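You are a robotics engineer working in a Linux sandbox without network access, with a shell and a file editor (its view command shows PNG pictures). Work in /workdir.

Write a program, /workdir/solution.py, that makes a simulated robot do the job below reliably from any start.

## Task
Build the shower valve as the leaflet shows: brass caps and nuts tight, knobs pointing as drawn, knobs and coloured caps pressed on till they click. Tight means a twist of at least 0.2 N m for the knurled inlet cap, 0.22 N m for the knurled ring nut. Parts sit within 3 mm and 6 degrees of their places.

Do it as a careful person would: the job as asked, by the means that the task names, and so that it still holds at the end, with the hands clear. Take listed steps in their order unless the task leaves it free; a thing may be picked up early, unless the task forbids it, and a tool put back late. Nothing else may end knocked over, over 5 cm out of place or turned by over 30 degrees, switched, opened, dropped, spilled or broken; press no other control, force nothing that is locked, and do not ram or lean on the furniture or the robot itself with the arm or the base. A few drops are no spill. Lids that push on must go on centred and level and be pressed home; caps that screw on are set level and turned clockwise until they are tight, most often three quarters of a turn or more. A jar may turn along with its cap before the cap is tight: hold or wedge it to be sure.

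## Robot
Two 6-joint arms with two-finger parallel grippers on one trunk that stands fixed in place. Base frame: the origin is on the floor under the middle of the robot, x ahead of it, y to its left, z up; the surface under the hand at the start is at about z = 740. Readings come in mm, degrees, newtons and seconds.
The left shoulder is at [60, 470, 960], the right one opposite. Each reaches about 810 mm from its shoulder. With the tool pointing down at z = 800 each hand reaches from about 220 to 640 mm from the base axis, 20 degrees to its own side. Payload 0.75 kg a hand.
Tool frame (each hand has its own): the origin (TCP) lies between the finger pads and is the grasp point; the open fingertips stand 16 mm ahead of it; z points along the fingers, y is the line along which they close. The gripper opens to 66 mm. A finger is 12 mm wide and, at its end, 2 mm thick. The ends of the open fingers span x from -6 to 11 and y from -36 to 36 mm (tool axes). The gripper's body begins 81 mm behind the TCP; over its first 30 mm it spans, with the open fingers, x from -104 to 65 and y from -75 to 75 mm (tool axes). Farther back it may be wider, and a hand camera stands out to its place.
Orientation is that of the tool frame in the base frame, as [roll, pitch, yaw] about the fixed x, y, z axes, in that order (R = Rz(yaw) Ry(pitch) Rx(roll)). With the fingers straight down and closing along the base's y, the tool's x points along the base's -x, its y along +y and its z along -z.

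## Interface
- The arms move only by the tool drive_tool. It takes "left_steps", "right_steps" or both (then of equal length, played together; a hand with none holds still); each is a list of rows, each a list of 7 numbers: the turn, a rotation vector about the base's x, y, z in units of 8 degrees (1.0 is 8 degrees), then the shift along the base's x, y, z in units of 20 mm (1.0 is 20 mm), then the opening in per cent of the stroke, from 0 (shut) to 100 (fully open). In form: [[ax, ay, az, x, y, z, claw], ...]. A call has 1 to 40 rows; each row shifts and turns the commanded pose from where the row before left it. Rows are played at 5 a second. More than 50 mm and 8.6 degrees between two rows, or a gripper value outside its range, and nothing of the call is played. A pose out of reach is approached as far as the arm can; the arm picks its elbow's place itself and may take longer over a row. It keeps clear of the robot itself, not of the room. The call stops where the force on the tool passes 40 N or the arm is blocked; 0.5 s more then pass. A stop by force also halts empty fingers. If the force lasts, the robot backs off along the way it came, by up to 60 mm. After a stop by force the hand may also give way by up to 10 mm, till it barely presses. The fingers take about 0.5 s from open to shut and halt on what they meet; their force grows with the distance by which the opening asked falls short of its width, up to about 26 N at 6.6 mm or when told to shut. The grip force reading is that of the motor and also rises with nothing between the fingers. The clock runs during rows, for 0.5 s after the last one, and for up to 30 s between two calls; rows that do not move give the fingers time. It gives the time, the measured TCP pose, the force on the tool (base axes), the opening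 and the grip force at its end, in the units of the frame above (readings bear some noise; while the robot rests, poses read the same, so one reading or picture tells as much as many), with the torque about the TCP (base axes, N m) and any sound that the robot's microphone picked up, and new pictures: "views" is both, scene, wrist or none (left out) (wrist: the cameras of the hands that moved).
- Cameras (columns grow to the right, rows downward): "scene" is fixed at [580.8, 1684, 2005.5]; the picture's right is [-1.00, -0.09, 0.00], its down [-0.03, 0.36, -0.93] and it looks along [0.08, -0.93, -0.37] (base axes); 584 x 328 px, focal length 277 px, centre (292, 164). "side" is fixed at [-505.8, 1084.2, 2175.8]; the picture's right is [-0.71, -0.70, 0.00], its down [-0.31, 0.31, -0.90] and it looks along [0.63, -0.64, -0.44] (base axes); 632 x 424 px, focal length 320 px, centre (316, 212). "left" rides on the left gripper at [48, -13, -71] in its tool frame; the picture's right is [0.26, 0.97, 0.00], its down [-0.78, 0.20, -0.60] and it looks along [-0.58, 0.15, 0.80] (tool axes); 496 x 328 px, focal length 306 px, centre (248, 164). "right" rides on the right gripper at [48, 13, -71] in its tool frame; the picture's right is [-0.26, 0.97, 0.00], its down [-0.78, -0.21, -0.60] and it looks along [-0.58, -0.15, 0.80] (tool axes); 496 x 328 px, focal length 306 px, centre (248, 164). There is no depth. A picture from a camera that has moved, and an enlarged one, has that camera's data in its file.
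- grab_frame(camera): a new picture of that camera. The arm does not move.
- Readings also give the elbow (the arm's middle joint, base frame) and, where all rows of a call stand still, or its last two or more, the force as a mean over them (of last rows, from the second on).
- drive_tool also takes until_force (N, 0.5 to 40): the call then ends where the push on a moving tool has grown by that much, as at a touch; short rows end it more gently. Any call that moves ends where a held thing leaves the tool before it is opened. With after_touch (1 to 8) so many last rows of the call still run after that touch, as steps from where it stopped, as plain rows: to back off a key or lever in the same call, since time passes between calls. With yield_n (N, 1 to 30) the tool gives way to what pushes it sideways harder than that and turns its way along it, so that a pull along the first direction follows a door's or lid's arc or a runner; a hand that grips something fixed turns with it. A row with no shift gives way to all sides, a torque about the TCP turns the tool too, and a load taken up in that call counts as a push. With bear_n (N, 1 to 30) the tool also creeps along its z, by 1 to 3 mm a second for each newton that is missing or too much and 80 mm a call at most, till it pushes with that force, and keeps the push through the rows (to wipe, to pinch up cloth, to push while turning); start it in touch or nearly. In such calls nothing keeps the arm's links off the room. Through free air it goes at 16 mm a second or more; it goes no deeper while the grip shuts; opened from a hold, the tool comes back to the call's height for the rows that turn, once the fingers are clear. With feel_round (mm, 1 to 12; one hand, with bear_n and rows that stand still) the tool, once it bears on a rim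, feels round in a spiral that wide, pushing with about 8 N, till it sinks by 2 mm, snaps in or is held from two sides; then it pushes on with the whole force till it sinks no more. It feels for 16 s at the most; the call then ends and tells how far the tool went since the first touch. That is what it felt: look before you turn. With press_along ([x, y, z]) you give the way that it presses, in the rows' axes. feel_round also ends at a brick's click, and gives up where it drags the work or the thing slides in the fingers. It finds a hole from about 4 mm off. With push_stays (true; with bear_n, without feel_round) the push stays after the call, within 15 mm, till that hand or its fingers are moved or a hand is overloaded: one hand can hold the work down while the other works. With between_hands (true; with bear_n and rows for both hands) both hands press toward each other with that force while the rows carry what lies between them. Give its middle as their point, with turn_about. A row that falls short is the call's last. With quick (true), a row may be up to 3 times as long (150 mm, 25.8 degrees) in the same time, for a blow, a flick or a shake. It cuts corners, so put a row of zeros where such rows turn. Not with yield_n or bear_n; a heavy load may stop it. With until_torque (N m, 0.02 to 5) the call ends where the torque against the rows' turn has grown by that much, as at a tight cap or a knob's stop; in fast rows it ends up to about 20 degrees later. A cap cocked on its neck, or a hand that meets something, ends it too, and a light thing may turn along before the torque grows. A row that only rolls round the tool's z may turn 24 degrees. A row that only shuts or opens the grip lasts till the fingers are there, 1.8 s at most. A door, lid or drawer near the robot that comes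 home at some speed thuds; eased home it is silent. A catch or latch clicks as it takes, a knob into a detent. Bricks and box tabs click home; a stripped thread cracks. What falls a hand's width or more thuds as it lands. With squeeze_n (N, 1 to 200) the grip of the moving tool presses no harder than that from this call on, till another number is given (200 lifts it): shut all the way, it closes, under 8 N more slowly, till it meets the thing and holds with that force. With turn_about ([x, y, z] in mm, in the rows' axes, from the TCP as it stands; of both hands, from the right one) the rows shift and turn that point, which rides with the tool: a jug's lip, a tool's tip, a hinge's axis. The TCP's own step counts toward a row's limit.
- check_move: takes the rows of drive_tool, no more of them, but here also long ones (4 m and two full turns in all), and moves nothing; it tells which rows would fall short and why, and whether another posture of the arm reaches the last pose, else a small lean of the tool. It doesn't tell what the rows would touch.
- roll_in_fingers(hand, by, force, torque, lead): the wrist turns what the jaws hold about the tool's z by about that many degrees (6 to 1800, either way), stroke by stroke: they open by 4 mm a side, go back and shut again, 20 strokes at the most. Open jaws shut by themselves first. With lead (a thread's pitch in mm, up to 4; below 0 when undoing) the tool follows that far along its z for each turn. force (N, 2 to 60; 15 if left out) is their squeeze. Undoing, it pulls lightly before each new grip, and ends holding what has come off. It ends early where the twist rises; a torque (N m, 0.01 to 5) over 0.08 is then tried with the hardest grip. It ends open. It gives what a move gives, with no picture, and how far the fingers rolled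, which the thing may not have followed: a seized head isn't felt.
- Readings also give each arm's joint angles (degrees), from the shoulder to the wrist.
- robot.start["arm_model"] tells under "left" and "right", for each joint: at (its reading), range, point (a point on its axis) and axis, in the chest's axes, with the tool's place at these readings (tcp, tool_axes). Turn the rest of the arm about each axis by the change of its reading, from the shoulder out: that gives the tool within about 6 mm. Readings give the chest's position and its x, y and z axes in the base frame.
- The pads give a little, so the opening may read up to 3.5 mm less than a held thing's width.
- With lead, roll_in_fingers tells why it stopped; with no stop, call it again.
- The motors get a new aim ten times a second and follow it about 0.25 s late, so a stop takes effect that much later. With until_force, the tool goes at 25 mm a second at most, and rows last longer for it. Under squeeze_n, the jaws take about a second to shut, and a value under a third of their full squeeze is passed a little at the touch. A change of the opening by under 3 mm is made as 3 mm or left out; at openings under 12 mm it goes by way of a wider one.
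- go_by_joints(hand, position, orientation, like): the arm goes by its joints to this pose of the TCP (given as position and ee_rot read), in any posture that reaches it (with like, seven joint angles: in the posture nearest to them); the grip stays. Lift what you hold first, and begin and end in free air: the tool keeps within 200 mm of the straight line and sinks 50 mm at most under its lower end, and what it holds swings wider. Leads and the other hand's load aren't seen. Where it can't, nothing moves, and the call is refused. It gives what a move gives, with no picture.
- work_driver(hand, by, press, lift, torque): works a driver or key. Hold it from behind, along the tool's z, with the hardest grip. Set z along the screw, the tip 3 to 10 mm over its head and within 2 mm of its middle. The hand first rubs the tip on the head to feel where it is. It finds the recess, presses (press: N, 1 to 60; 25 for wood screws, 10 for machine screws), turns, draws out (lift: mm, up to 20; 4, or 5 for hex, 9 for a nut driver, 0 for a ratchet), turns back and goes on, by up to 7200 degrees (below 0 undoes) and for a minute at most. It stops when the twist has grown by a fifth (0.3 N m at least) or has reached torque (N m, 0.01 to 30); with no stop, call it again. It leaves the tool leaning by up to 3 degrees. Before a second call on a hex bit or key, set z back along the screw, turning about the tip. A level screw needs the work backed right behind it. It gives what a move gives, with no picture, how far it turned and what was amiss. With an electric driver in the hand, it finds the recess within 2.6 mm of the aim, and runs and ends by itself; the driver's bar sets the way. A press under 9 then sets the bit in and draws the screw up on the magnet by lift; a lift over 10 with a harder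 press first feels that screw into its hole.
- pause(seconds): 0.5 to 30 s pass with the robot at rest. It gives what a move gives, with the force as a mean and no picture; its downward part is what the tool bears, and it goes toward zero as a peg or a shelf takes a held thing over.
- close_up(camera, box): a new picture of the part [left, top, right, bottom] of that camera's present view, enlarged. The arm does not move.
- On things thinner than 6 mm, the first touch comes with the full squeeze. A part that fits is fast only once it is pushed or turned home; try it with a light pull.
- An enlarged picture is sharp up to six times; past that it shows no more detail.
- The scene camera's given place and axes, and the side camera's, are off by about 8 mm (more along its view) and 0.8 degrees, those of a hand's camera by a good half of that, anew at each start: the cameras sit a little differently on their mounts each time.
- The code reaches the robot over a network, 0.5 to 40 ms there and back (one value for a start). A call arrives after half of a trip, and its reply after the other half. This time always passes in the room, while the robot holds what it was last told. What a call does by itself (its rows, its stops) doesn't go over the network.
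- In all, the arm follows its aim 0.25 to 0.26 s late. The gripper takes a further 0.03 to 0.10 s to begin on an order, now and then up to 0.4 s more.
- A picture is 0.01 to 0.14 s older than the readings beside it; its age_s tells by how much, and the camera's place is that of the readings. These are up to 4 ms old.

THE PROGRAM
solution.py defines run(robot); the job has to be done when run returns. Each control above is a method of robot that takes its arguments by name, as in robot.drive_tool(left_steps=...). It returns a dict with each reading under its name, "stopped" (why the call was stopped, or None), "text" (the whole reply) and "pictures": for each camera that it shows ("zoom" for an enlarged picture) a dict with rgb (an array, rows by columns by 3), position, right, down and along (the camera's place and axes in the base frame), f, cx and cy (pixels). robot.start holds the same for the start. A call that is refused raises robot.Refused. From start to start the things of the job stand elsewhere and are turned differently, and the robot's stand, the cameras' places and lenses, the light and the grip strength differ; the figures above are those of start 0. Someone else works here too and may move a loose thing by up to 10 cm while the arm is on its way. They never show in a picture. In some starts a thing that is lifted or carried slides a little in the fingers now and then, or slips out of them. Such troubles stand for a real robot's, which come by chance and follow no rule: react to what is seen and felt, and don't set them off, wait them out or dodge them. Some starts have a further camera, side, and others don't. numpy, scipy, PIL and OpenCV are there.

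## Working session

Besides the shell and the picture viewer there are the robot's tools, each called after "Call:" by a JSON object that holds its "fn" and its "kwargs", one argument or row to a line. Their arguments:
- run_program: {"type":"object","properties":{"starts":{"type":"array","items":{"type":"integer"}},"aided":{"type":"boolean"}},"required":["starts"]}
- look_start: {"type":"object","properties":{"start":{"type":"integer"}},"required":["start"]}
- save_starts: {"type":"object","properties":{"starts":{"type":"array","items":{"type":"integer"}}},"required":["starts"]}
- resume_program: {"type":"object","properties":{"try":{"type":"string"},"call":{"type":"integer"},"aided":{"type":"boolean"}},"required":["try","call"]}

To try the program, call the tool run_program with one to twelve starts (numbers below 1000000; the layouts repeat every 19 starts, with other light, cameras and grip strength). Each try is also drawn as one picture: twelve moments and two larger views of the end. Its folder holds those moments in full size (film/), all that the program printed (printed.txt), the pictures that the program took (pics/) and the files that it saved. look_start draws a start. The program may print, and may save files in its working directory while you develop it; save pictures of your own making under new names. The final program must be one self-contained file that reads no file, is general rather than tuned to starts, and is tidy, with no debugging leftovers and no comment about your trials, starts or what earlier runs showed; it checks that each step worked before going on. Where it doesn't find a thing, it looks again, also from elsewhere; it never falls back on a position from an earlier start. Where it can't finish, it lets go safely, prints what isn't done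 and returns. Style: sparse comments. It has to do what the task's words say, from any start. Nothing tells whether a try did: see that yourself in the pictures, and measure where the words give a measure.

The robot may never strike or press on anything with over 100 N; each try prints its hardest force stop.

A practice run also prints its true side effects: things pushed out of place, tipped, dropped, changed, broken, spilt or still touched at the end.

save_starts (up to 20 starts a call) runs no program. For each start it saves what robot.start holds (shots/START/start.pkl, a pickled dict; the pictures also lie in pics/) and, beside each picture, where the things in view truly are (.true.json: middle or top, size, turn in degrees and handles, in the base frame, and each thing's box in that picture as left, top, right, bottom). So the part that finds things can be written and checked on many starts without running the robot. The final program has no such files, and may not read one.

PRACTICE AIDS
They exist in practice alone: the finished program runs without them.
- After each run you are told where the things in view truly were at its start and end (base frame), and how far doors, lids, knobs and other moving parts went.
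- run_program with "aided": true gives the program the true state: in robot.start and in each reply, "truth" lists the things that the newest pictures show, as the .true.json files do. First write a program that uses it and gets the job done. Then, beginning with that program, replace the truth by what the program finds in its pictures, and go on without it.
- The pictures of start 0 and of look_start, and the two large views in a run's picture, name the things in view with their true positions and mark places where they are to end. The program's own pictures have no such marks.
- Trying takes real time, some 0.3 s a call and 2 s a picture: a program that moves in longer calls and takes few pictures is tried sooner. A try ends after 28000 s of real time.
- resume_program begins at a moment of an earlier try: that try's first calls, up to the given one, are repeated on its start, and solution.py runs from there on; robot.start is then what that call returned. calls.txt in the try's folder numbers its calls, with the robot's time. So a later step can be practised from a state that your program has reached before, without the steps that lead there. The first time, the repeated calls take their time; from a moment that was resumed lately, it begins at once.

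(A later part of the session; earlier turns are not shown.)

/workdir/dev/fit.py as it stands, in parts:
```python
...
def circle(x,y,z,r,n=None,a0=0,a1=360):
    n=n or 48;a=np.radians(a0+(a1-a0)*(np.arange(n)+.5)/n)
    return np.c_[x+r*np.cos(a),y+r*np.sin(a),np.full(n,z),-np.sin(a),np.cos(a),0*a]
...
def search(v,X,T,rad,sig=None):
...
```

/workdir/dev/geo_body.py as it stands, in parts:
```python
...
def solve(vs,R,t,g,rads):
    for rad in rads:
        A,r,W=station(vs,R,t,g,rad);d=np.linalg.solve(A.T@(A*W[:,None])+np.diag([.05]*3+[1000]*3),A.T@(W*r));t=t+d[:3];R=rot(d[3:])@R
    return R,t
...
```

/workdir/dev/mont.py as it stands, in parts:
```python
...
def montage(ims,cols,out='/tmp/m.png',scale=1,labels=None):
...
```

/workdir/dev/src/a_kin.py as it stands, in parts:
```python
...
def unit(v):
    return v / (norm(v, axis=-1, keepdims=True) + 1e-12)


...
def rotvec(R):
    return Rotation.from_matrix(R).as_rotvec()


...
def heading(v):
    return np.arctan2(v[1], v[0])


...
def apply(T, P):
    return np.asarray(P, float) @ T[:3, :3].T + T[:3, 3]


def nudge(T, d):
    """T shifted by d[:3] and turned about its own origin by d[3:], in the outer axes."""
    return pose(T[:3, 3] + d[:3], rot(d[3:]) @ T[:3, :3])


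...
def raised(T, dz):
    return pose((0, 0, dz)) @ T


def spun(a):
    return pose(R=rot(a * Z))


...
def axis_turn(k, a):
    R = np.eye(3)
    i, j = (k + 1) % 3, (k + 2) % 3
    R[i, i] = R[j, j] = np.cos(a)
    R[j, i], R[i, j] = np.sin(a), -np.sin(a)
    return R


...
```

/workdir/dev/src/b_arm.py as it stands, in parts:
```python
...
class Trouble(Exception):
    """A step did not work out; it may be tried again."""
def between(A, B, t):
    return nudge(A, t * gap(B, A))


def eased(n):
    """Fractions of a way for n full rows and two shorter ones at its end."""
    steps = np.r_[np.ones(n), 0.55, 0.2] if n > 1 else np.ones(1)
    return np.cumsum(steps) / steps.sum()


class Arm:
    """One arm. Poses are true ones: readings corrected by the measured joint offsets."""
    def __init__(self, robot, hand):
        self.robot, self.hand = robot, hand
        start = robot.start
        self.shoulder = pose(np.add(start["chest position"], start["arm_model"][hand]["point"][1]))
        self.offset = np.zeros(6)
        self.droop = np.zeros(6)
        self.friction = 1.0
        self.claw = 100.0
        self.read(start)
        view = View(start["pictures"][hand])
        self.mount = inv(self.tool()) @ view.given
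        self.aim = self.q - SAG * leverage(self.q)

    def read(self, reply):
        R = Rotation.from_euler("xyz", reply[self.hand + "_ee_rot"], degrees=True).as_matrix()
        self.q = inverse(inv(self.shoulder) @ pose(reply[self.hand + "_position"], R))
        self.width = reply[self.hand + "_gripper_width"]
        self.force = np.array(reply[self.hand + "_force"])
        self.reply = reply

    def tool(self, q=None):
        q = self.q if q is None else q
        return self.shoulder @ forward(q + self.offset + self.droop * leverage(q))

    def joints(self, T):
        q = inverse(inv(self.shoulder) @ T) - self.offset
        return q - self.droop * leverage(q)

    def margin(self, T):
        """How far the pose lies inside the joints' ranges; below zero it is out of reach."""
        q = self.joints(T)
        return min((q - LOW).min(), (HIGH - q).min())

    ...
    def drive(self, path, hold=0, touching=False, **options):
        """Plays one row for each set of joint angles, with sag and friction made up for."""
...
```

View /tmp/m.png

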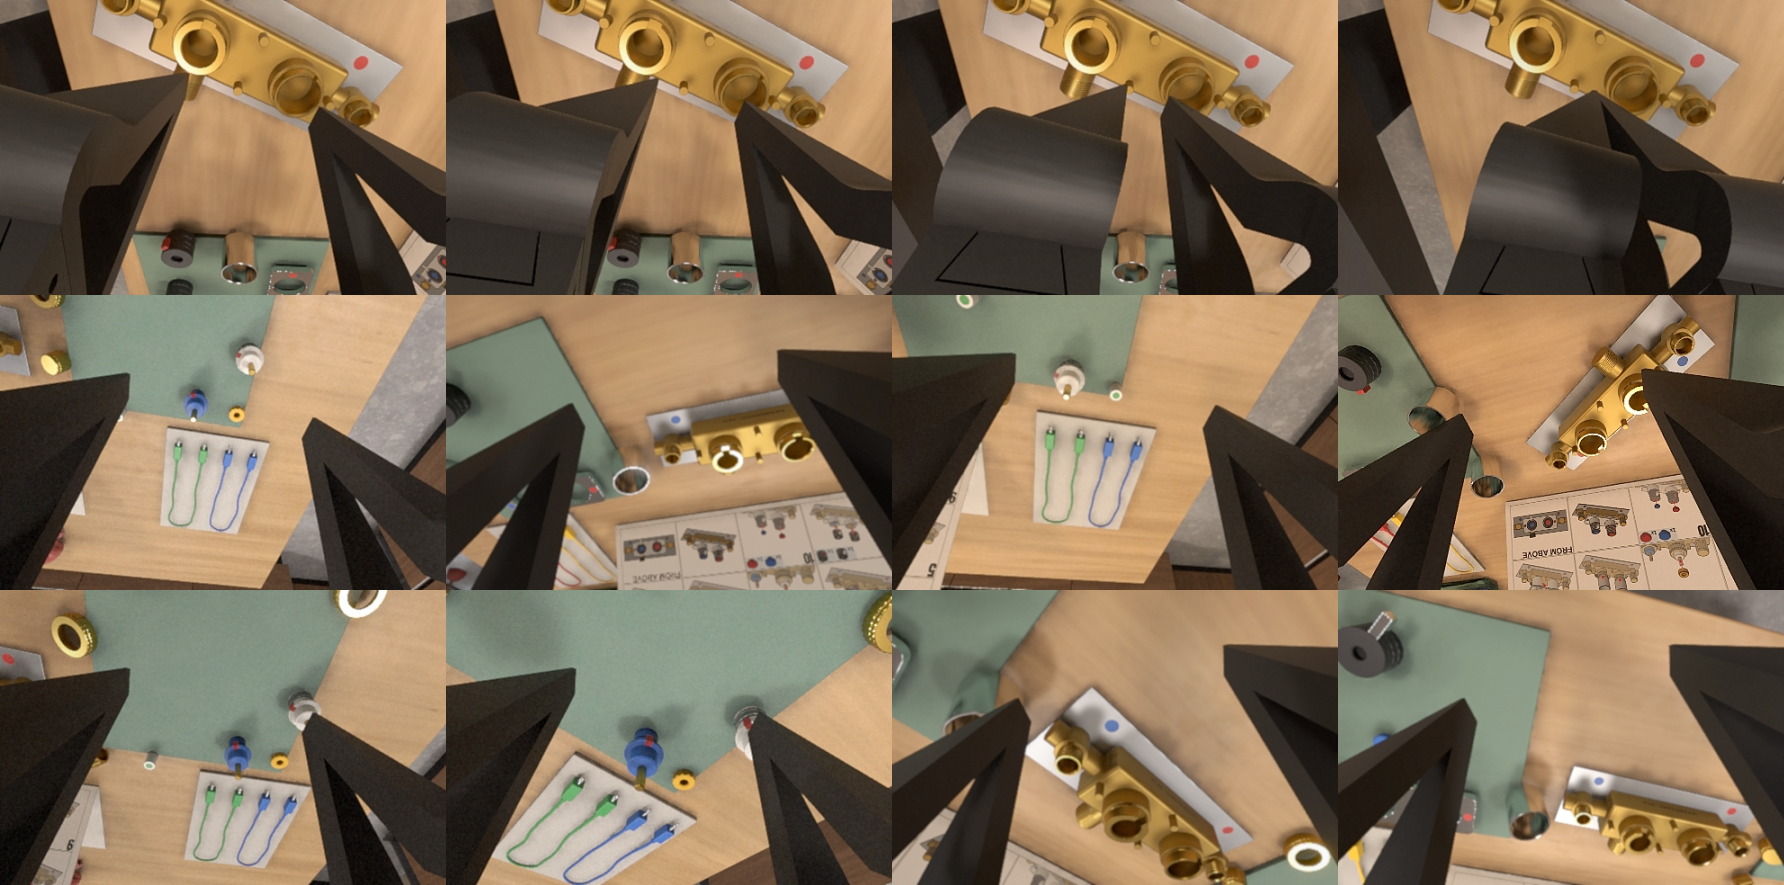

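```bash
cd /workdir/dev; cat > src/c_view.py <<'E'

# ---------------------------------------------------------------- pictures

BRASS, WHITE, GREY, DARK, RED, BLUE, GREEN, MAT, CHROME = range(9)
SIZE = np.array([496, 328])


def soft(x):
    return 0.5 + 0.5 * np.tanh(x)


def sample(image, u):
    u = np.clip(u - 0.5, -9, 999).astype(np.float32)
    return cv2.remap(image, u, None, cv2.INTER_LINEAR, borderMode=cv2.BORDER_REPLICATE)


def finger_edges(width):
    """The outline of both fingers in the tool frame, as pairs of points."""
    edges = np.array([[(-1.3, 0, 16), (-16.1, 4.1, -24)], [(-1.3, 0, 16), (8.3, 0, 16)],
                      [(8.3, 2.4, 16), (16.45, 19.5, -24)]]) + width / 2 * Y
    return np.array([edges, edges * (1, -1, 1)])


class View:
    """A picture of a hand camera, with the maps that models are scored on."""

    def __init__(self, picture, arm):
        self.rgb, self.f = picture["rgb"], picture["f"]
        self.centre = np.array([picture["cx"], picture["cy"]], float)
        self.arm, self.q, self.width = arm, arm.q.copy(), arm.width
        self.cache = {}

    def pose(self):
        return self.arm.tool(self.q) @ self.arm.mount

    def pixels(self, P):
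        return self.centre + self.f * P[..., :2] / np.maximum(P[..., 2:], 5)

    def project(self, P):
        return self.pixels(apply(inv(self.pose()), P))

    def cached(self, key, make):
        if key not in self.cache:
            self.cache[key] = make()
        return self.cache[key]

    def clear(self):
        """1 where neither a finger nor the picture's border is in the way."""
        def make():
            mask = np.zeros(SIZE[::-1], np.uint8)
            mask[2:-2, 2:-2] = 1
            for edges, side in zip(finger_edges(self.width), (1, -1)):
                far = edges[:, 0] + 1.45 * (edges[:, 1] - edges[:, 0])
                P = np.vstack([edges[:, 0], far, far[0] + 70 * side * Y, edges[2, 1] + 45 * side * Y])
                hull = cv2.convexHull(self.pixels(apply(inv(self.arm.mount), P)).astype(np.int32))
                cv2.fillConvexPoly(mask, hull, 0)
                cv2.polylines(mask, [hull], True, 0, int(self.f / 60) + 3)
            return mask
        return self.cached("clear", make)

    def shows(self, u):
        return sample(self.clear(), np.atleast_2d(u)[None])[0] > 0

    def lab(self):
        def make():
            lab = cv2.cvtColor(self.rgb.astype(np.float32) / 255, cv2.COLOR_RGB2Lab)
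            return cv2.GaussianBlur(lab, (0, 0), 0.8)
        return self.cached("lab", make)

    def colours(self):
        """For each material, how much each pixel speaks for it (up to 100) or against it."""
        def make():
            logs = np.log(cv2.GaussianBlur(self.rgb.astype(np.float32), (0, 0), 0.7) + 8)
            a, b, light = logs[..., 0] - logs[..., 1], logs[..., 2] - logs[..., 1], logs[..., 1]
            lit = soft((light - 4.15) * 6)
            red, blue = soft((a - 0.62) * 8) * soft((b + 0.35) * 8), soft((b - 0.17) * 10)
            green = soft((-a - 0.27) * 14) * (1 - blue) * lit
            neutral = soft((b + 0.23) * 14) * soft((a + 0.03) * 20) * (1 - red) * (1 - blue)
            brass = soft((-b - 0.62) * 8)
            glare = soft((light - 5.42) * 15)
            mat = soft((0.05 - a) * 15) * soft((b + 0.45) * 10) * (1 - blue) * (1 - green) * lit
            likes = [np.maximum(brass, 0.6 * glare), np.maximum(neutral, 0.45 * mat) * lit,
                     np.maximum(neutral, 0.6 * glare), (1 - lit) * (1 - brass) * (1 - red) * (1 - blue),
                     red, blue, green, mat, 0 * a + 0.5]
            return np.int8((np.array(likes) * 200 - 100) * self.clear())
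        return self.cached("colours", make)

    def ridges(self, blur):
        """Thin edges spread by a blur, with their direction as two harmonics."""
        def thin():
            gx, gy = cv2.Sobel(self.lab(), -1, 1, 0) / 8, cv2.Sobel(self.lab(), -1, 0, 1) / 8
            xx, xy, yy = (gx * gx).sum(2), (gx * gy).sum(2), (gy * gy).sum(2)
            a = np.arctan2(2 * xy, xx - yy)
            m = np.sqrt(0.5 * (xx + yy + np.hypot(xx - yy, 2 * xy)))
            v, u = np.indices(m.shape, dtype=np.float32)
            c, s = np.cos(a / 2), np.sin(a / 2)
            crest = (m >= cv2.remap(m, u + c, v + s, 1)) & (m >= cv2.remap(m, u - c, v - s, 1))
            e = crest * np.clip((m - 0.8) / 2.5, 0, 1) * self.clear()
            return np.dstack([e * np.cos(a), e * np.sin(a), e * np.cos(2 * a), e * np.sin(2 * a)])

        def make():
            m = cv2.GaussianBlur(self.cached("thin", thin), (0, 0), blur) * (2.8 * blur)
            return m / np.maximum(1, norm(m[..., 2:], axis=2, keepdims=True))
        return self.cached(blur, make)

    def snap(self, P, along, reach):
        """The picture's edges next to model points: places, normals and weights."""
        u = self.pixels(P)
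        t = unit(self.pixels(P + 0.01 * along) - u)
        n = t[:, ::-1] * (1, -1)
        s = np.arange(-reach - 1.5, reach + 1.51, 0.5)
        across = u[:, None] + n[:, None] * s[:, None]
        strip = sum(sample(self.lab(), across + k * t[:, None]) for k in (-1.5, 0, 1.5)) / 3
        g, s = norm(strip[:, 4:] - strip[:, :-4], axis=2), s[3:-3]
        crest = (g[:, 1:-1] >= g[:, 2:]) & (g[:, 1:-1] >= g[:, :-2])
        merit = np.minimum(g[:, 1:-1], 20) * crest * np.exp(-0.5 * (s / (0.6 * reach)) ** 2)
        i, k = np.arange(len(u)), merit.argmax(1)
        a, b, c = g[i, k], g[i, k + 1], g[i, k + 2]
        shift = s[k] + np.clip(0.25 * (a - c) / np.minimum(a - 2 * b + c, -1e-6), -0.3, 0.3)
        weight = np.clip((b - 2) / 6, 0, 1) * (merit.max(1) > 0) * self.shows(u)
        return shift, n, weight
E
cat > src/d_shape.py <<'E'

# ------------------------------------------------------------------ models


def ring(x, y, z, r, n):
    a = (np.arange(n) + 0.5) * 2 * np.pi / n
    return np.c_[x + r * np.cos(a), y + r * np.sin(a), np.full(n, z), -np.sin(a), np.cos(a), 0 * a]


def stroke(a, b, spacing):
    a, b = np.array(a, float), np.array(b, float)
    n = int(norm(b - a) / spacing) + 1
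    return np.c_[a + np.outer((np.arange(n) + 0.5) / n, b - a), np.tile(unit(b - a), (n, 1))]


def frame(x, y, z):
    c = [(-x, -y, z), (x, -y, z), (x, y, z), (-x, y, z)]
    return list(zip(c, c[1:] + c[:1]))


def spread(n):
    """n points spread evenly over the unit square."""
    return (np.arange(n) + 0.5) / n, (np.arange(n) * 0.618034 + 0.3) % 1


class Shape:
    """Upright tubes (x, y, z0, z1, inner, outer radius, material), boxes and extra edges."""

    def __init__(self, tubes=(), boxes=(), lines=(), bevel=0.3, spacing=1.6):
        self.tubes, self.boxes, self.lines = list(tubes), list(boxes), list(lines)
        self.bevel, self.spacing = bevel, spacing
        edges = [stroke(a, b, spacing) for a, b in self.lines]
        faces = []
        for x, y, z0, z1, ri, ro, material in self.tubes:
            b = min(bevel, (z1 - z0) / 3)
            for r, side in ((ro, 1), (ri, -1))[:2 if ri else 1]:
                for z in (z1 - b, z0 + b)[:2 if z1 - z0 > 1 else 1]:
                    edges.append(ring(x, y, z, r - side * b, int(6.28 * r / spacing) + 4))
                s, t = spread(int(6.28 * r * (z1 - z0) / spacing ** 2 / 2) + 1)
                n = np.c_[np.cos(6.283 * t), np.sin(6.283 * t), 0 * t]
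                faces.append((r * n + (x, y, z0) + np.outer(s * (z1 - z0), Z), side * n, material))
            s, t = spread(int(3.14 * (ro * ro - ri * ri) / spacing ** 2 / 2) + 1)
            r = np.sqrt(ri * ri + s * (ro * ro - ri * ri))
            for z, side in ((z1, 1), (z0, -1)):
                faces.append((np.c_[x + r * np.cos(6.283 * t), y + r * np.sin(6.283 * t), z + 0 * t],
                              side * Z, material))
        for lo, hi, material in self.boxes:
            size = np.subtract(hi, lo)
            for k in range(3):
                s, t = spread(int(size[k - 1] * size[k - 2] / spacing ** 2 / 2) + 1)
                for side in (0, 1):
                    P = np.roll(np.c_[side + 0 * s, s, t], k, axis=1) * size + lo
                    faces.append((P, np.eye(3)[k] * (2 * side - 1), material))
        self.edges = np.vstack(edges)
        self.points = np.vstack([P for P, _, _ in faces])
        self.normals = np.vstack([np.broadcast_to(n, P.shape) for P, n, _ in faces])
        self.materials = np.concatenate([np.full(len(P), m) for P, _, m in faces])
        self.low, self.high = self.points.min(0), self.points.max(0)
        self.middle = (self.low[2] + self.high[2]) / 2 * Z
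        self.radius = norm(self.points - self.middle, axis=1).max()

    def hidden(self, P, eye, skin):
        D = eye - P
        D = np.where(np.abs(D) < 1e-6, 1e-6, D)
        out = np.zeros(len(P), bool)
        dd = D[:, 0] ** 2 + D[:, 1] ** 2
        for x, y, z0, z1, ri, ro, _ in self.tubes:
            ta, tb = (z0 + skin - P[:, 2]) / D[:, 2], (z1 - skin - P[:, 2]) / D[:, 2]
            ta, tb = np.maximum(np.minimum(ta, tb), 0), np.minimum(np.maximum(ta, tb), 1)
            u, v = P[:, 0] - x, P[:, 1] - y
            oo, od = u * u + v * v, u * D[:, 0] + v * D[:, 1]
            near, first, last = (oo + t * (2 * od + t * dd) for t in (np.clip(-od / dd, ta, tb), ta, tb))
            wall = np.maximum(first, last) > (ri + skin) ** 2 if ri else True
            out |= (tb > ta) & (near < (ro - skin) ** 2) & wall & (z1 - z0 > 2 * skin)
        for lo, hi, _ in self.boxes:
            ta, tb = (np.add(lo, skin) - P) / D, (np.subtract(hi, skin) - P) / D
            out |= np.minimum(np.maximum(ta, tb).min(1), 1) > np.maximum(np.minimum(ta, tb).max(1), 0)
        return out

    def outline(self, eye):
        """Edge points and their directions, as seen from an eye in the shape's frame."""
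        edges = [self.edges]
        for x, y, z0, z1, _, r, _ in self.tubes:
            d = eye[:2] - (x, y)
            if z1 - z0 > 2 and norm(d) > r:
                for a in heading(d) + np.arccos(r / norm(d)) * np.array([-1, 1]):
                    u, v = x + r * np.cos(a), y + r * np.sin(a)
                    step = self.spacing * norm(eye - (x, y, z0)) / norm(d)
                    edges.append(stroke((u, v, z0), (u, v, z1), step))
        edges = np.vstack(edges)
        return edges[~self.hidden(edges[:, :3], eye, self.bevel + 0.15)]

    def skin(self, eye):
        """Visible surface points, their materials and the areas that they stand for."""
        facing = (unit(eye - self.points) * self.normals).sum(1)
        i = np.flatnonzero(facing > 0.05)
        i = i[~self.hidden(self.points[i] + 0.06 * self.normals[i], eye, 0.02)]
        return self.points[i], self.materials[i], facing[i] * 2 * self.spacing ** 2


def thinned(weights, n):
    """Indices of n points drawn evenly by weight."""
    total = np.cumsum(weights)
    return np.searchsorted(total, (np.arange(n) + 0.5) / n * total[-1])


class Sight:
    """What a view should show of a shape near a pose; scores many such poses at once."""

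    def __init__(self, shape, view, T, n=120, others=()):
        self.view, self.camera = view, inv(view.pose())
        eye = view.pose()[:3, 3]
        edges = shape.outline(apply(inv(T), eye))
        points, materials, areas = shape.skin(apply(inv(T), eye))
        areas = areas * np.where(np.isin(materials, (RED, BLUE, GREEN)) & (shape.materials[0] != materials), 4, 1)
        for other, U in others:
            local = inv(U) @ T
            edges = edges[~other.hidden(apply(local, edges[:, :3]), apply(inv(U), eye), -0.3)]
            areas = areas * ~other.hidden(apply(local, points), apply(inv(U), eye), -0.3)
        self.all_edges = edges
        self.length, self.area = len(edges) * shape.spacing, areas.sum()
        if not len(edges):
            edges = shape.edges
        self.edges = np.float32(edges[thinned(np.ones(len(edges)), n)])
        i = thinned(areas + 1e-9, n)
        self.points, self.materials = np.float32(points[i]), materials[i]
        self.scale = view.f / norm(eye - apply(T, shape.middle))

    def score(self, poses, blur):
        """Agreement of colours and of edges, each from -1 to 1; the blur is in mm."""
        view = self.view
        M = np.float32(self.camera @ poses)
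        R, t = M[:, :3, :3].transpose(0, 2, 1), M[:, None, :3, 3]
        u = np.clip(view.pixels(self.points @ R + t), 0, SIZE - 1).astype(int)
        colour = view.colours()[self.materials, u[..., 1], u[..., 0]].mean(1) / 100
        P, along = self.edges[:, :3] @ R + t, self.edges[:, 3:] @ R
        tx, ty = (along[..., k] * P[..., 2] - P[..., k] * along[..., 2] for k in (0, 1))
        size = tx * tx + ty * ty + 1e-9
        c, s = (ty * ty - tx * tx) / size, -2 * tx * ty / size
        u = view.pixels(P)
        m = sample(view.ridges(int(2 ** np.clip(np.round(np.log2(blur * self.scale)), 0, 3))), u)
        edge = 0.6 * (m[..., 0] * c + m[..., 1] * s) + 0.4 * (m[..., 2] * (c * c - s * s) + m[..., 3] * 2 * c * s)
        return colour, (edge * ((u > 0) & (u < SIZE)).all(2)).mean(1)


def merit(sights, poses, blur):
    """Evidence for each pose, as an area in square millimetres a view."""
    total = 0
    for sight in sights:
        colour, edge = sight.score(poses, blur)
        total = total + colour * sight.area + edge * sight.length * 5
    return total / len(sights)


def nudged(T, d, pivot):
    R = rot(d[:, 3:])
    poses = np.tile(np.eye(4), (len(d), 1, 1))
    poses[:, :3, :3] = R @ T[:3, :3]
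    poses[:, :3, 3] = pivot + d[:, :3] + R @ (T[:3, 3] - pivot)
    return poses


def hunt(shape, views, T, cover, blurs, others=(), n=160):
    """Cross-entropy search round a pose; cover is the covariance of the search."""
    rng = np.random.default_rng(0)
    for i, blur in enumerate(blurs):
        if i % 3 == 0:
            sights = [Sight(shape, view, T, others=others) for view in views]
        d = rng.normal(size=(n, 6)) @ np.linalg.cholesky(cover + 1e-10 * np.eye(6)).T
        d[0] = 0
        pivot = apply(T, shape.middle)
        scores = merit(sights, nudged(T, d, pivot), blur)
        best = d[np.argsort(-scores)[:n // 10]]
        cover = 0.25 * cover + 0.75 * best.T @ best / len(best)
        T = nudged(T, best.mean(0)[None], pivot)[0]
    return T, scores.max()


def edge_terms(view, edges, T, reach):
    """Normal equations for a nudge of T that lays model edges on the picture's."""
    camera = view.pose()
    M = inv(camera) @ T
    P = apply(M, edges[:, :3])
    keep = view.shows(view.pixels(P))
    if keep.sum() < 6:
        return np.zeros((6, 6)), np.zeros(6), 0, 0
    P, edges = P[keep], edges[keep]
    reach = float(np.clip(reach * view.f / np.median(P[:, 2]), 1.5, 14))
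    shift, n, weight = view.snap(P, edges[:, 3:] @ M[:3, :3].T, reach)
    g = (np.c_[n, -(n * P[:, :2]).sum(1) / P[:, 2]] * view.f / P[:, 2:]) @ camera[:3, :3].T
    A = np.c_[g, np.cross(edges[:, :3] @ T[:3, :3].T, g)]
    sigma = max(0.55, reach / 3)
    weight = weight / (1 + (shift / sigma) ** 2) ** 1.5
    W = weight / sigma ** 2 / 4
    return A.T @ (A * W[:, None]), A.T @ (W * shift), weight.sum(), len(P)


def align(shape, views, T, reaches, prior, cover, others=()):
    """Fits the edges; gives the pose, its information and the share of edges that were met."""
    belief = np.linalg.inv(cover)
    for i, reach in enumerate(reaches):
        if i % 3 == 0:
            outlines = [Sight(shape, view, T, 1, others).all_edges for view in views]
        H, g, met, count = map(sum, zip(*(edge_terms(v, e, T, reach) for v, e in zip(views, outlines))))
        T = nudge(T, np.linalg.solve(H + belief, g + belief @ gap(prior, T)))
    return T, H, met / max(count, 12)


def variances(mm, degrees):
    return np.diag(np.r_[np.ones(3) * mm, np.ones(3) * degrees * DEG] ** 2)


def grid(box, step):
    x, y = np.meshgrid(np.arange(box[0], box[1] + 1, step), np.arange(box[2], box[3] + 1, step))
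    return np.c_[x.ravel(), y.ravel()]


def sweep(shape, views, box, step, yaws, z, blur):
    """Scores an upright shape all over a box (x0, x1, y0, y1): the poses and their merits."""
    places = grid(box, step)
    poses, scores = [], []
    for yaw in yaws:
        T = pose((*places.mean(0), z), rot(yaw * Z))
        poses.append(np.tile(T, (len(places), 1, 1)))
        poses[-1][:, :2, 3] = places
        scores.append(merit([Sight(shape, view, T, 70) for view in views], poses[-1], blur))
    return np.concatenate(poses), np.concatenate(scores)
E
cat > src/e_things.py <<'E'

# ------------------------------------------------------------------ things

TABLE, BOARD = 740.0, 748.0
INLET, SOCKET = 102.0, 38.0

MAT_SHAPE = Shape(boxes=[((-135, -125, 0), (135, 125, 8), MAT)], lines=frame(135, 125, 8), spacing=6)


def body_shape(extra=()):
    tubes = []
    for side, bore, dot in ((-1, 14.5, RED), (1, 11.6, BLUE)):
        tubes += [(side * SOCKET, 0, 50.8, 60, bore, 17, BRASS), (side * SOCKET, 0, 35, 50.8, bore, 19.75, BRASS),
                  (side * INLET, 0, 26, 40, 7.6, 10, BRASS), (side * INLET, 0, 8, 26, 7.6, 13.3, BRASS),
                  (side * 69, 0, 35, 48.2, 0, 3.2, BRASS), (0, side * 20, 35, 48.2, 0, 3.2, BRASS),
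                  (side * 90, -32, 5, 5.2, 0, 5.8, dot)]
    boxes = [((-125, -45, 0), (125, 45, 5), GREY), ((-75, -25, 5), (75, 25, 35), BRASS),
             ((-125, -10, 8), (125, 10, 27), BRASS), ((28, 0, 9), (48, 54, 29), BRASS)]
    return Shape(tubes + list(extra), boxes, frame(124.6, 44.6, 4.8), spacing=3)


BODY_SHAPE = body_shape()
E
python3 - <<'E'
import re
s=open('src/b_arm.py').read()
s=s.replace('''        view = View(start["pictures"][hand])
        self.mount = inv(self.tool()) @ view.given
''','''        picture = start["pictures"][hand]
        axes = np.transpose([picture["right"], picture["down"], picture["along"]])
        self.mount = inv(self.tool()) @ pose(picture["position"], rot(rotvec(axes)))
        self.given_mount = self.mount
''')
s+='''
    def travel(self, T, floor=None):
        """Goes up to the floor height, over by the joints, and down to the pose."""
        here = self.tool()
        floor = min(here[2, 3], T[2, 3]) if floor is None else floor
        ends = [raised(P, max(0, floor - P[2, 3])) for P in (here, T)]
        a, b = (np.clip(self.joints(P), LOW, HIGH) for P in ends)
        over = [self.tool(a + t * (b - a)) for t in np.linspace(0, 1, 30)]
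        over = [raised(P, max(0, floor - P[2, 3])) for P in over]
        up = [between(here, ends[0], t) for t in np.linspace(0, 1, 6)]
        down = [between(ends[1], T, t) for t in np.linspace(0, 1, 6)]
        poses = up + over + down
        qs = np.clip([self.joints(P) for P in poses], LOW, HIGH)
        steps = np.array([gap(B, A) for A, B in zip(poses, poses[1:])])
        pace = np.where((np.arange(len(steps)) < 5) | (np.arange(len(steps)) > 35), 20, 42)
        cost = np.maximum(norm(steps[:, :3], axis=1) / pace, norm(steps[:, 3:], axis=1) / (7.8 * DEG))
        cost = np.r_[0, np.cumsum(cost + 1e-9)]
        at = eased(int(cost[-1] + 0.3) + 1) * cost[-1]
        self.drive(np.transpose([np.interp(at, cost, q) for q in qs.T]))
        if self.reply["stopped"]:
            raise Trouble(f"the {self.hand} arm was stopped on its way: {self.reply['stopped']}")

    def outward(self, point):
        return heading(point - self.shoulder[:3, 3])

    def picture(self, point=None, span=None):
        """A new view; with a point, an enlarged one of about span mm round it."""
        if point is None:
            return View(self.robot.grab_frame(camera=self.hand)["pictures"][self.hand], self)
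        lens = self.robot.start["pictures"][self.hand]
        P = apply(inv(self.tool() @ self.mount), point)
        size = SIZE * np.clip(lens["f"] * span / P[2] / SIZE[1], 0.2, 1)
        corner = np.clip((lens["cx"], lens["cy"]) + lens["f"] * P[:2] / P[2] - size / 2, 0, SIZE - size)
        box = [float(v) for v in (*corner, *(corner + size))]
        return View(self.robot.close_up(camera=self.hand, box=box)["pictures"]["zoom"], self)

    def viewpoint(self, point, distance, turn=0, pitch=0, roll=0, floor=890):
        """A reachable pose that shows the point just ahead of the fingers, near the given angles."""
        sight = apply(self.mount, distance * unit(np.array([0, -0.2, 1])))
        options = [(abs(a) + 1.5 * abs(b) + 1.5 * abs(c), turn + a, pitch + b, roll + c)
                   for a in range(-120, 121, 20) for b in (0, -10, 10, 20, 30, 45) for c in (0, -15, 15, -30, 30)]
        for _, a, b, c in sorted(options):
            R = rot((self.outward(point) + a * DEG) * Z) @ rot(-b * DEG * Y) @ rot(c * DEG * X) @ DOWN
            T = pose(point - R @ sight, R)
            T = raised(T, max(0, floor - T[2, 3]))
            if max(abs(b), abs(c)) <= 35 and self.margin(T) > 3 * DEG:
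                return T
        raise Trouble(f"the {self.hand} camera can't get a view of {np.round(point)}")

    def park(self):
        self.travel(self.shoulder @ pose((260, 0, 20), DOWN), 930)
'''
open('src/b_arm.py','w').write(s)
E
cat > load.py <<'E'
import glob,os
os.environ.setdefault('OPENBLAS_NUM_THREADS','1')
for _f in sorted(glob.glob('/workdir/dev/src/*.py')): exec(compile(open(_f).read(),_f,'exec'))
np.set_printoptions(precision=2,suppress=True,linewidth=200)
K6=np.r_[1,1,1,[1/DEG]*3]
E
cd ..; cat > solution.py <<'E'
import pickle,sys,time
exec(open('/workdir/dev/load.py').read())
sys.path.insert(0,'/workdir/dev')
def run(robot):
    t0=time.time()
    arms=[Arm(robot,h) for h in('left','right')];D=[]
    TR={}
    def note(r):
        for t in r.get('truth') or []:TR[(t['name'],tuple(t['centre']))]=t
    note(robot.start)
    def shot(a,tag):
        r=robot.grab_frame(camera=a.hand);note(r);D.append(dict(h=a.hand,q=a.q.copy(),w=a.width,pic=r['pictures'][a.hand],tag=tag))
    get=lambda n:np.array([t for t in TR.values() if n in t['name']][0]['centre'])
    arms[1].park()
    for a,s,nm in zip(arms,(1,-1),('parts board','trim board')):
        for x,y,turn,pitch in((430,s*60,0,-10),(420,s*330,0,-20)):
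            a.travel(a.viewpoint(np.array([x,y,750.]),400,turn,pitch));shot(a,'over')
        c=get(nm)*[1,1,0]+750*Z
        for dx,dy,turn,pitch in((-130,130,-30,-20),(0,140,-40,-10),(130,130,-20,0),(140,0,20,-10),(0,0,40,-15),(-130,0,50,-25),(-130,-130,30,-10),(0,-140,-10,-20),(130,-130,-30,0)):
            a.travel(a.viewpoint(c+(dx,s*dy,0),290,s*turn,pitch));shot(a,'board')
        b=get('body')
        for turn,pitch,roll,d in((-80,0,0,250),(-40,-15,10,230),(0,15,0,260),(10,-15,-10,220),(50,5,10,250),(90,0,0,240)):
            a.travel(a.viewpoint(b,d,s*turn,pitch,roll));shot(a,'body')
        a.park()
    pickle.dump(dict(start=robot.start,D=D,truth=list(TR.values())),open('log.pkl','wb'));print('real',time.time()-t0)
E
python3 -c "
exec(open('/workdir/dev/load.py').read());print(len(BODY_SHAPE.points),len(BODY_SHAPE.edges))"
```

```text
7065 1296
```

Call:
{"fn": "run_program", "kwargs": {
  "starts": [0,8,14],
  "aided": true
}}

```text
start 0: the program ran to its end; ended at 80 s after 71 calls; force stops 0; side effects: none; picture: runs/011_start0/film.png
truly, at the start (base frame, mm): shower valve body middle [539.0, 18.0, 770.0], turned -92.0 degrees; check valve insert middle [612.0, 268.0, 760.0], turned -109.0 degrees; chrome sleeve middle [545.0, -147.0, 768.0], turned -163.0 degrees; chrome sleeve middle [495.0, -403.0, 770.0], turned -62.0 degrees; thermostat cartridge middle [494.0, 434.0, 780.0], turned -14.0 degrees; flow cartridge middle [569.0, 376.0, 780.0], turned -69.0 degrees; stop ring middle [586.0, 438.0, 753.0], turned 95.0 degrees; cover plate middle [573.0, -285.0, 760.0], turned -90.0 degrees; knurled inlet cap middle [551.0, 187.0, 756.0], turned 146.0 degrees; knurled ring nut middle [463.0, 189.0, 753.0], turned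 -31.0 degrees; knurled ring nut middle [375.0, 443.0, 756.0], turned 85.0 degrees; lever knob middle [386.0, -305.0, 764.0], turned -125.0 degrees; valve parts board middle [480.0, 325.0, 744.0], turned -90.0 degrees; valve trim board middle [483.0, -285.0, 748.0], turned -90.0 degrees; green plug middle [674.0, 399.0, 754.0], turned -90.0 degrees; green plug middle [674.0, 357.0, 754.0], turned -90.0 degrees
truly, at the end (base frame, mm): shower valve body middle [539.0, 18.0, 770.0], turned -92.0 degrees; chrome sleeve middle [545.0, -147.0, 768.0], turned -163.0 degrees; chrome sleeve middle [495.0, -403.0, 770.0], turned -62.0 degrees; thermostat cartridge middle [494.0, 434.0, 780.0], turned -14.0 degrees; flow cartridge middle [569.0, 376.0, 780.0], turned -69.0 degrees; cover plate middle [573.0, -285.0, 760.0], turned -90.0 degrees; knurled inlet cap middle [627.0, 192.0, 754.0], turned -141.0 degrees; knurled inlet cap middle [551.0, 187.0, 756.0], turned 146.0 degrees; knurled ring nut middle [463.0, 189.0, 753.0], turned -31.0 degrees; knurled ring nut middle [375.0, 443.0, 756.0], turned 85.0 degrees; temperature knob middle [500.0, -255.0, 764.0], turned -99.0 degrees; lever knob middle [386.0, -305.0, 764.0], turned -125.0 degrees; index cap middle [383.0, -366.0, 755.0], turned -90.0 degrees; valve parts board middle [480.0, 325.0, 744.0], turned -90.0 degrees; valve trim board middle [483.0, -285.0, 748.0], turned -90.0 degrees; red plug middle [674.0, -443.0, 754.0], turned -90.0 degrees
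real 78.40183973312378

start 8: the program crashed; ended at 8 s after 5 calls; force stops 0; side effects: none; picture: runs/011_start8/film.png
truly, at the start (base frame, mm): shower valve body middle [494.0, 55.0, 770.0], turned 169.0 degrees; check valve insert middle [558.0, 175.0, 747.0], turned 1.0 degrees; chrome sleeve middle [472.0, -179.0, 770.0], turned 21.0 degrees; check valve insert middle [457.0, 313.0, 760.0], turned 97.0 degrees; chrome sleeve middle [472.0, -292.0, 770.0], turned -111.0 degrees; thermostat cartridge middle [473.0, 397.0, 780.0], turned 22.0 degrees; flow cartridge middle [537.0, 513.0, 758.0], turned -5.0 degrees; stop ring middle [614.0, 328.0, 753.0], turned -174.0 degrees; cover plate middle [562.0, -244.0, 760.0], turned -90.0 degrees; knurled inlet cap middle [635.0, 226.0, 754.0], turned 88.0 degrees; knurled inlet cap middle [407.0, 297.0, 760.0], turned 152.0 degrees; knurled ring nut middle [462.0, 202.0, 756.0], turned 177.0 degrees; knurled ring nut middle [533.0, 305.0, 756.0], turned -99.0 degrees; temperature knob middle [533.0, -367.0, 764.0], turned -42.0 degrees; lever knob middle [378.0, -248.0, 764.0], turned -179.0 degrees; index cap middle [340.0, -338.0, 755.0], turned -134.0 degrees
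truly, at the end (base frame, mm): shower valve body middle [494.0, 55.0, 770.0], turned 169.0 degrees; check valve insert middle [558.0, 175.0, 747.0], turned 1.0 degrees; chrome sleeve middle [472.0, -179.0, 770.0], turned 21.0 degrees; check valve insert middle [457.0, 313.0, 760.0], turned 97.0 degrees; chrome sleeve middle [472.0, -292.0, 770.0], turned -111.0 degrees; thermostat cartridge middle [473.0, 397.0, 780.0], turned 22.0 degrees; flow cartridge middle [537.0, 513.0, 758.0], turned -5.0 degrees; stop ring middle [614.0, 328.0, 753.0], turned -174.0 degrees; cover plate middle [562.0, -244.0, 760.0], turned -90.0 degrees; knurled inlet cap middle [635.0, 226.0, 754.0], turned 88.0 degrees; knurled inlet cap middle [407.0, 297.0, 760.0], turned 152.0 degrees; knurled ring nut middle [462.0, 202.0, 756.0], turned 177.0 degrees; knurled ring nut middle [533.0, 305.0, 756.0], turned -99.0 degrees; temperature knob middle [533.0, -367.0, 764.0], turned -42.0 degrees; lever knob middle [378.0, -248.0, 764.0], turned -179.0 degrees; index cap middle [340.0, -338.0, 755.0], turned -134.0 degrees
Traceback (most recent call last):
  File "solution.py", line 18, in run
    c=get(nm)*[1,1,0]+750*Z
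      ~~~^^^^
  File "solution.py", line 13, in <lambda>
    get=lambda n:np.array([t for t in TR.values() if n in t['name']][0]['centre'])
                          ~~~~~~~~~~~~~~~~~~~~~~~~~~~~~~~~~~~~~~~~~~^^^
IndexError: list index out of range

start 14: the program ran to its end; ended at 83 s after 71 calls; force stops 0; side effects: none; picture: runs/011_start14/film.png
truly, at the start (base frame, mm): shower valve body middle [439.0, 117.0, 770.0], turned 129.0 degrees; check valve insert middle [535.0, 358.0, 760.0], turned 144.0 degrees; chrome sleeve middle [392.0, -116.0, 770.0], turned 60.0 degrees; check valve insert middle [478.0, 357.0, 760.0], turned 149.0 degrees; chrome sleeve middle [430.0, -185.0, 770.0], turned -90.0 degrees; thermostat cartridge middle [398.0, 387.0, 780.0], turned 14.0 degrees; flow cartridge middle [447.0, 245.0, 758.0], turned -51.0 degrees; stop ring middle [459.0, 484.0, 753.0], turned -124.0 degrees; cover plate middle [520.0, -185.0, 760.0], turned -90.0 degrees; knurled inlet cap middle [385.0, 290.0, 756.0], turned -19.0 degrees; knurled ring nut middle [339.0, 549.0, 756.0], turned -43.0 degrees; knurled ring nut middle [337.0, 444.0, 756.0], turned 77.0 degrees; temperature knob middle [444.0, -321.0, 761.0], turned 95.0 degrees; lever knob middle [341.0, -185.0, 764.0], turned -90.0 degrees; valve parts board middle [430.0, 425.0, 744.0], turned -90.0 degrees; valve trim board middle [430.0, -185.0, 748.0], turned -90.0 degrees
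truly, at the end (base frame, mm): shower valve body middle [439.0, 117.0, 770.0], turned 129.0 degrees; check valve insert middle [535.0, 358.0, 760.0], turned 144.0 degrees; chrome sleeve middle [392.0, -116.0, 770.0], turned 60.0 degrees; check valve insert middle [478.0, 357.0, 760.0], turned 149.0 degrees; chrome sleeve middle [430.0, -185.0, 770.0], turned -90.0 degrees; thermostat cartridge middle [398.0, 387.0, 780.0], turned 14.0 degrees; flow cartridge middle [447.0, 245.0, 758.0], turned -51.0 degrees; stop ring middle [459.0, 484.0, 753.0], turned -124.0 degrees; cover plate middle [520.0, -185.0, 760.0], turned -90.0 degrees; knurled inlet cap middle [385.0, 290.0, 756.0], turned -19.0 degrees; knurled inlet cap middle [542.0, 287.0, 756.0], turned 86.0 degrees; knurled ring nut middle [339.0, 549.0, 756.0], turned -43.0 degrees; knurled ring nut middle [337.0, 444.0, 756.0], turned 77.0 degrees; temperature knob middle [444.0, -321.0, 761.0], turned 95.0 degrees; lever knob middle [341.0, -185.0, 764.0], turned -90.0 degrees; index cap middle [394.0, -279.0, 755.0], turned 3.0 degrees
real 79.10899114608765
```

```bash
cd /workdir/dev; cat > src/f_calib.py <<'E'

# ------------------------------------------------------------- calibration


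class Mark:
    """A flat-standing thing of known shape (the body or a board) that the arms are calibrated on."""

    def __init__(self, shape, T, doubt=(40, 40, 8 * DEG)):
        self.shape, self.doubt = shape, np.array(doubt)
        self.first = np.array([T[0, 3], T[1, 3], heading(T[:, 0])])
        self.T = T


class Calibration:
    """Finds joint offsets, camera mounts, the table's height and the marks' places together."""

    DOUBT = np.r_[[2.5 * DEG] * 6, [0.3 * DEG] * 3, [5.0] * 3, [0.6 * DEG] * 3]

    def __init__(self, arms):
        self.arms, self.marks, self.sightings = arms, [], []
        self.doubt = np.r_[self.DOUBT, self.DOUBT, 2.0]
        self.x = np.zeros(len(self.doubt))
        self.cover = np.eye(len(self.x))

    def add(self, mark):
        self.marks.append(mark)
        self.doubt, self.x = np.r_[self.doubt, mark.doubt], np.r_[self.x, 0, 0, 0]
        self.cover = np.pad(self.cover, (0, 3)) + np.diag(np.r_[np.zeros(len(self.cover)), 1, 1, 1])
        self.use(self.x)
        return mark

    def use(self, x):
        x = x * self.doubt
        for arm, v in zip(self.arms, x[:30].reshape(2, 15)):
            arm.offset, arm.droop = v[:6], np.array([0, v[6], v[7], 0, v[8], 0])
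            arm.mount = nudge(arm.given_mount, v[9:])
        self.table = TABLE + x[30]
        for mark, v in zip(self.marks, x[31:].reshape(-1, 3)):
            v = mark.first + v
            mark.T = pose((v[0], v[1], self.table), axis_turn(2, v[2]))

    @staticmethod
    def seen(arm, q, mark):
        """Where a mark should be in the camera's frame; without a mark, the fingers."""
        return inv(arm.mount) if mark is None else inv(arm.tool(q) @ arm.mount) @ mark.T

    def slopes(self, arm, q, mark, camera):
        """The mark's pose as a camera would have it, and how that varies with the unknowns."""
        T = camera @ self.seen(arm, q, mark)
        first = 15 * self.arms.index(arm)
        which = list(range(first, first + 15))
        if mark is not None:
            which += [30] + [31 + 3 * self.marks.index(mark) + k for k in range(3)]
        J = np.zeros((6, len(self.x)))
        for k in which:
            self.use(self.x + 1e-3 * (np.arange(len(self.x)) == k))
            J[:, k] = 1e3 * gap(camera @ self.seen(arm, q, mark), T)
        self.use(self.x)
        return T, J

    def solve(self):
        for _ in range(3):
            H, g = np.eye(len(self.x)), -self.x
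            for arm, q, mark, camera, T, info, J in self.sightings:
                r = gap(T, camera @ self.seen(arm, q, mark))
                weighed = J.T @ info / (1 + r @ info @ r / 16)
                H, g = H + weighed @ J, g + weighed @ r
            self.cover = np.linalg.inv(H)
            self.x = self.x + self.cover @ g
            self.use(self.x)

    def measure(self, view, mark, shape, others=()):
        """Fits a mark in a view and learns from it; tells whether it was there."""
        camera = view.pose()
        guess, J = self.slopes(view.arm, view.q, mark, camera)
        cover = J @ self.cover @ J.T + variances(0.4, 0.15)
        T, doubt = guess, np.sqrt(np.trace(cover[:3, :3]))
        if doubt > 3:
            blurs = np.geomspace(min(doubt, 12), 1.2, 12)
            T, _ = max((hunt(shape, [view], guess, k * cover, blurs, others, 240) for k in (0.6, 1.5)),
                       key=lambda found: found[1])
        T, info, met = align(shape, [view], T, (2.5, 2, 1.5, 1, 1, 0.7), T, 6 * cover, others)
        self.note(view, mark, met, gap(T, guess), doubt)
        if met < 0.3:
            return False
        info = np.linalg.solve(np.eye(6) + info @ variances(0.25, 0.09), info)
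        self.sightings.append((view.arm, view.q, mark, camera, T, (info + info.T) / 2, J))
        self.solve()
        return True

    def measure_fingers(self, views):
        """The fingers stay dark while all else changes; their outline places the camera."""
        last = views[-1]
        rgb = np.uint8(np.percentile([view.rgb for view in views], 70, axis=0))
        view = View({"rgb": rgb, "f": last.f, "cx": last.centre[0], "cy": last.centre[1]}, last.arm)
        view.cache["lab"] = np.dstack([np.clip(view.lab()[..., 0], 20, 45)] * 3)
        view.cache["clear"] = np.pad(np.ones(SIZE[::-1] - 4, np.uint8), 2)
        parts = ((0.08, 1), (0.15, 0.75), (0.08, 1)) * 2
        lines = [(a + s * (b - a), a + t * (b - a))
                 for (a, b), (s, t) in zip(finger_edges(last.width).reshape(6, 2, 3), parts)]
        shape = Shape([(0, 0, 0, 0.5, 0, 1, CHROME)], lines=lines, spacing=0.8)
        return self.measure(view, None, shape)

    def refresh(self, pairs):
        """Fits these views and marks anew, now that the rough errors are known."""
        for view, mark in pairs:
            self.sightings = [s for s in self.sightings if s[1] is not view.q or s[2] is not mark]
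            self.measure(view, mark, mark.shape)

    def note(self, *a):
        pass
E
cat > off.py <<'E'
exec(open('/workdir/dev/load.py').read())
import pickle,time,sys
from mont import montage
class FakeRobot:
    def __init__(s,start):s.start=start
def loadrun(path):
    R=pickle.load(open(path,'rb'));rb=FakeRobot(R['start']);arms=[Arm(rb,h) for h in('left','right')];V=[]
    for d in R['D']:
        a=arms[d['h']=='right'];a.q=d['q'];a.width=d['w'];v=View(d['pic'],a);v.tag=d['tag'];V.append(v)
    return R,arms,V
def draw(v,items,k=1,gamma=1):
    img=np.uint8(255*(v.rgb/255)**gamma);img=cv2.resize(img,None,fx=k,fy=k,interpolation=cv2.INTER_CUBIC)
    for shape,T,*c in items:
        E=shape.outline(apply(inv(T),v.pose()[:3,3]))
        for p in v.project(apply(T,E[:,:3]))*k-.5:
            if abs(p).max()<3000:cv2.circle(img,tuple(int(x) for x in np.round(p*8)),5,c[0] if c else (0,255,255),-1,cv2.LINE_AA,3)
    return img
E
cat > t_cal.py <<'E'
exec(open('/workdir/dev/off.py').read())
def calibrate(path,verbose=False):
    R,arms,V=loadrun(path);cal=Calibration(arms);body=None;boards=[]
    if verbose: cal.note=lambda v,m,met,g,d:print(getattr(v,'tag','fing'),'body' if m is body else 'board',f'{met:.2f} doubt {d:.1f}',g*K6)
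    for a,s in zip(arms,(1,-1)):
        W=[v for v in V if v.arm is a and v.tag in('over','board','body')];t0=time.time()
        cal.measure_fingers(W)
        P,S=sweep(MAT_SHAPE,W[1:2],(300,560,*sorted((s*120,s*520))),12,np.arange(-8,9,4)*DEG,TABLE,10);board=cal.add(Mark(MAT_SHAPE,P[S.argmax()]));boards.append(board)
        if body is None:
            P,S=sweep(BODY_SHAPE,W[:1],(300,620,-220,200),10,np.arange(0,360,8)*DEG,TABLE,8);T=P[S.argmax()]
            v=[v for v in W if v.tag=='body'][2]
            cand=[hunt(BODY_SHAPE,[v],T@spun(k),np.diag([15,15,8,.04,.04,.08])**2,np.geomspace(10,1.2,12),n=300)[0] for k in(0,np.pi)]
            sc=[merit([Sight(BODY_SHAPE,v,c,900)],c[None],1.5)[0] for c in cand];print('flip',sc)
            body=cal.add(Mark(BODY_SHAPE,T@spun(np.pi*np.argmax(sc))))
        print('sweeps',time.time()-t0,board.first,body.first/[1,1,DEG])
        pairs=[(v,body) for v in W if v.tag=='body']+[(v,board) for v in W[1:] if v.tag!='body']
        for v,m in pairs:cal.measure(v,m,m.shape)
        print('first',time.time()-t0)
        cal.refresh(pairs);print('second',time.time()-t0)
    for m in cal.marks:print(m.T[:3,3],heading(m.T[:,0])/DEG)
    print(apply(body.T,(0,5,30)),[(t['centre'],t['yaw']) for t in R['truth'] if 'body' in t['name'] or 'valve' in t['name'] and 'board' in t['name']])
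    for k in(0,15):print((cal.x*cal.doubt)[k:k+15]/np.r_[[DEG]*9,1,1,1,[DEG]*3],'\n',(np.sqrt(np.diag(cal.cover))*cal.doubt)[k:k+15]/np.r_[[DEG]*9,1,1,1,[DEG]*3])
    print('chi',[int((r:=gap(T,c@cal.seen(a,q,m)))@i@r) for a,q,m,c,T,i,J in cal.sightings])
    return R,arms,V,cal,body,boards
if __name__=='__main__':
    R,arms,V,cal,body,boards=calibrate(sys.argv[1],True)
    montage([draw(V[i],[(m.shape,m.T) for m in cal.marks]) for i in(0,1,3,6,11,13,17,18,22,25,29,31)],4,scale=.9)
E
python3 t_cal.py ../runs/011_start0/log.pkl | awk 'NR<22 || NR>70'
```

```text
fing body 0.92 doubt 8.8 [ 2.82  1.46  1.15 -0.19 -0.37 -0.22]
flip [np.float64(15686.810934277079), np.float64(12676.815178197317)]
sweeps 1.3398232460021973 [468.   348.    -0.07] [530.  50. -88.]
body body 0.49 doubt 77.0 [  8.24 -26.71  -1.95  -0.3    1.41   0.05]Traceback (most recent call last):
  File "/workdir/dev/t_cal.py", line 26, in <module>
    R,arms,V,cal,body,boards=calibrate(sys.argv[1],True)
                             ~~~~~~~~~^^^^^^^^^^^^^^^^^^
  File "/workdir/dev/t_cal.py", line 17, in calibrate
    for v,m in pairs:cal.measure(v,m,m.shape)
                     ~~~~~~~~~~~^^^^^^^^^^^^^
  File "/workdir/dev/src/f_calib.py", line 88, in measure
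    self.solve()
    ~~~~~~~~~~^^
  File "/workdir/dev/src/f_calib.py", line 67, in solve
    H, g = H + weighed @ J, g + weighed @ r
           ~~^~~~~~~~~~~~~
ValueError: operands could not be broadcast together with shapes (37,37) (31,31) 
```

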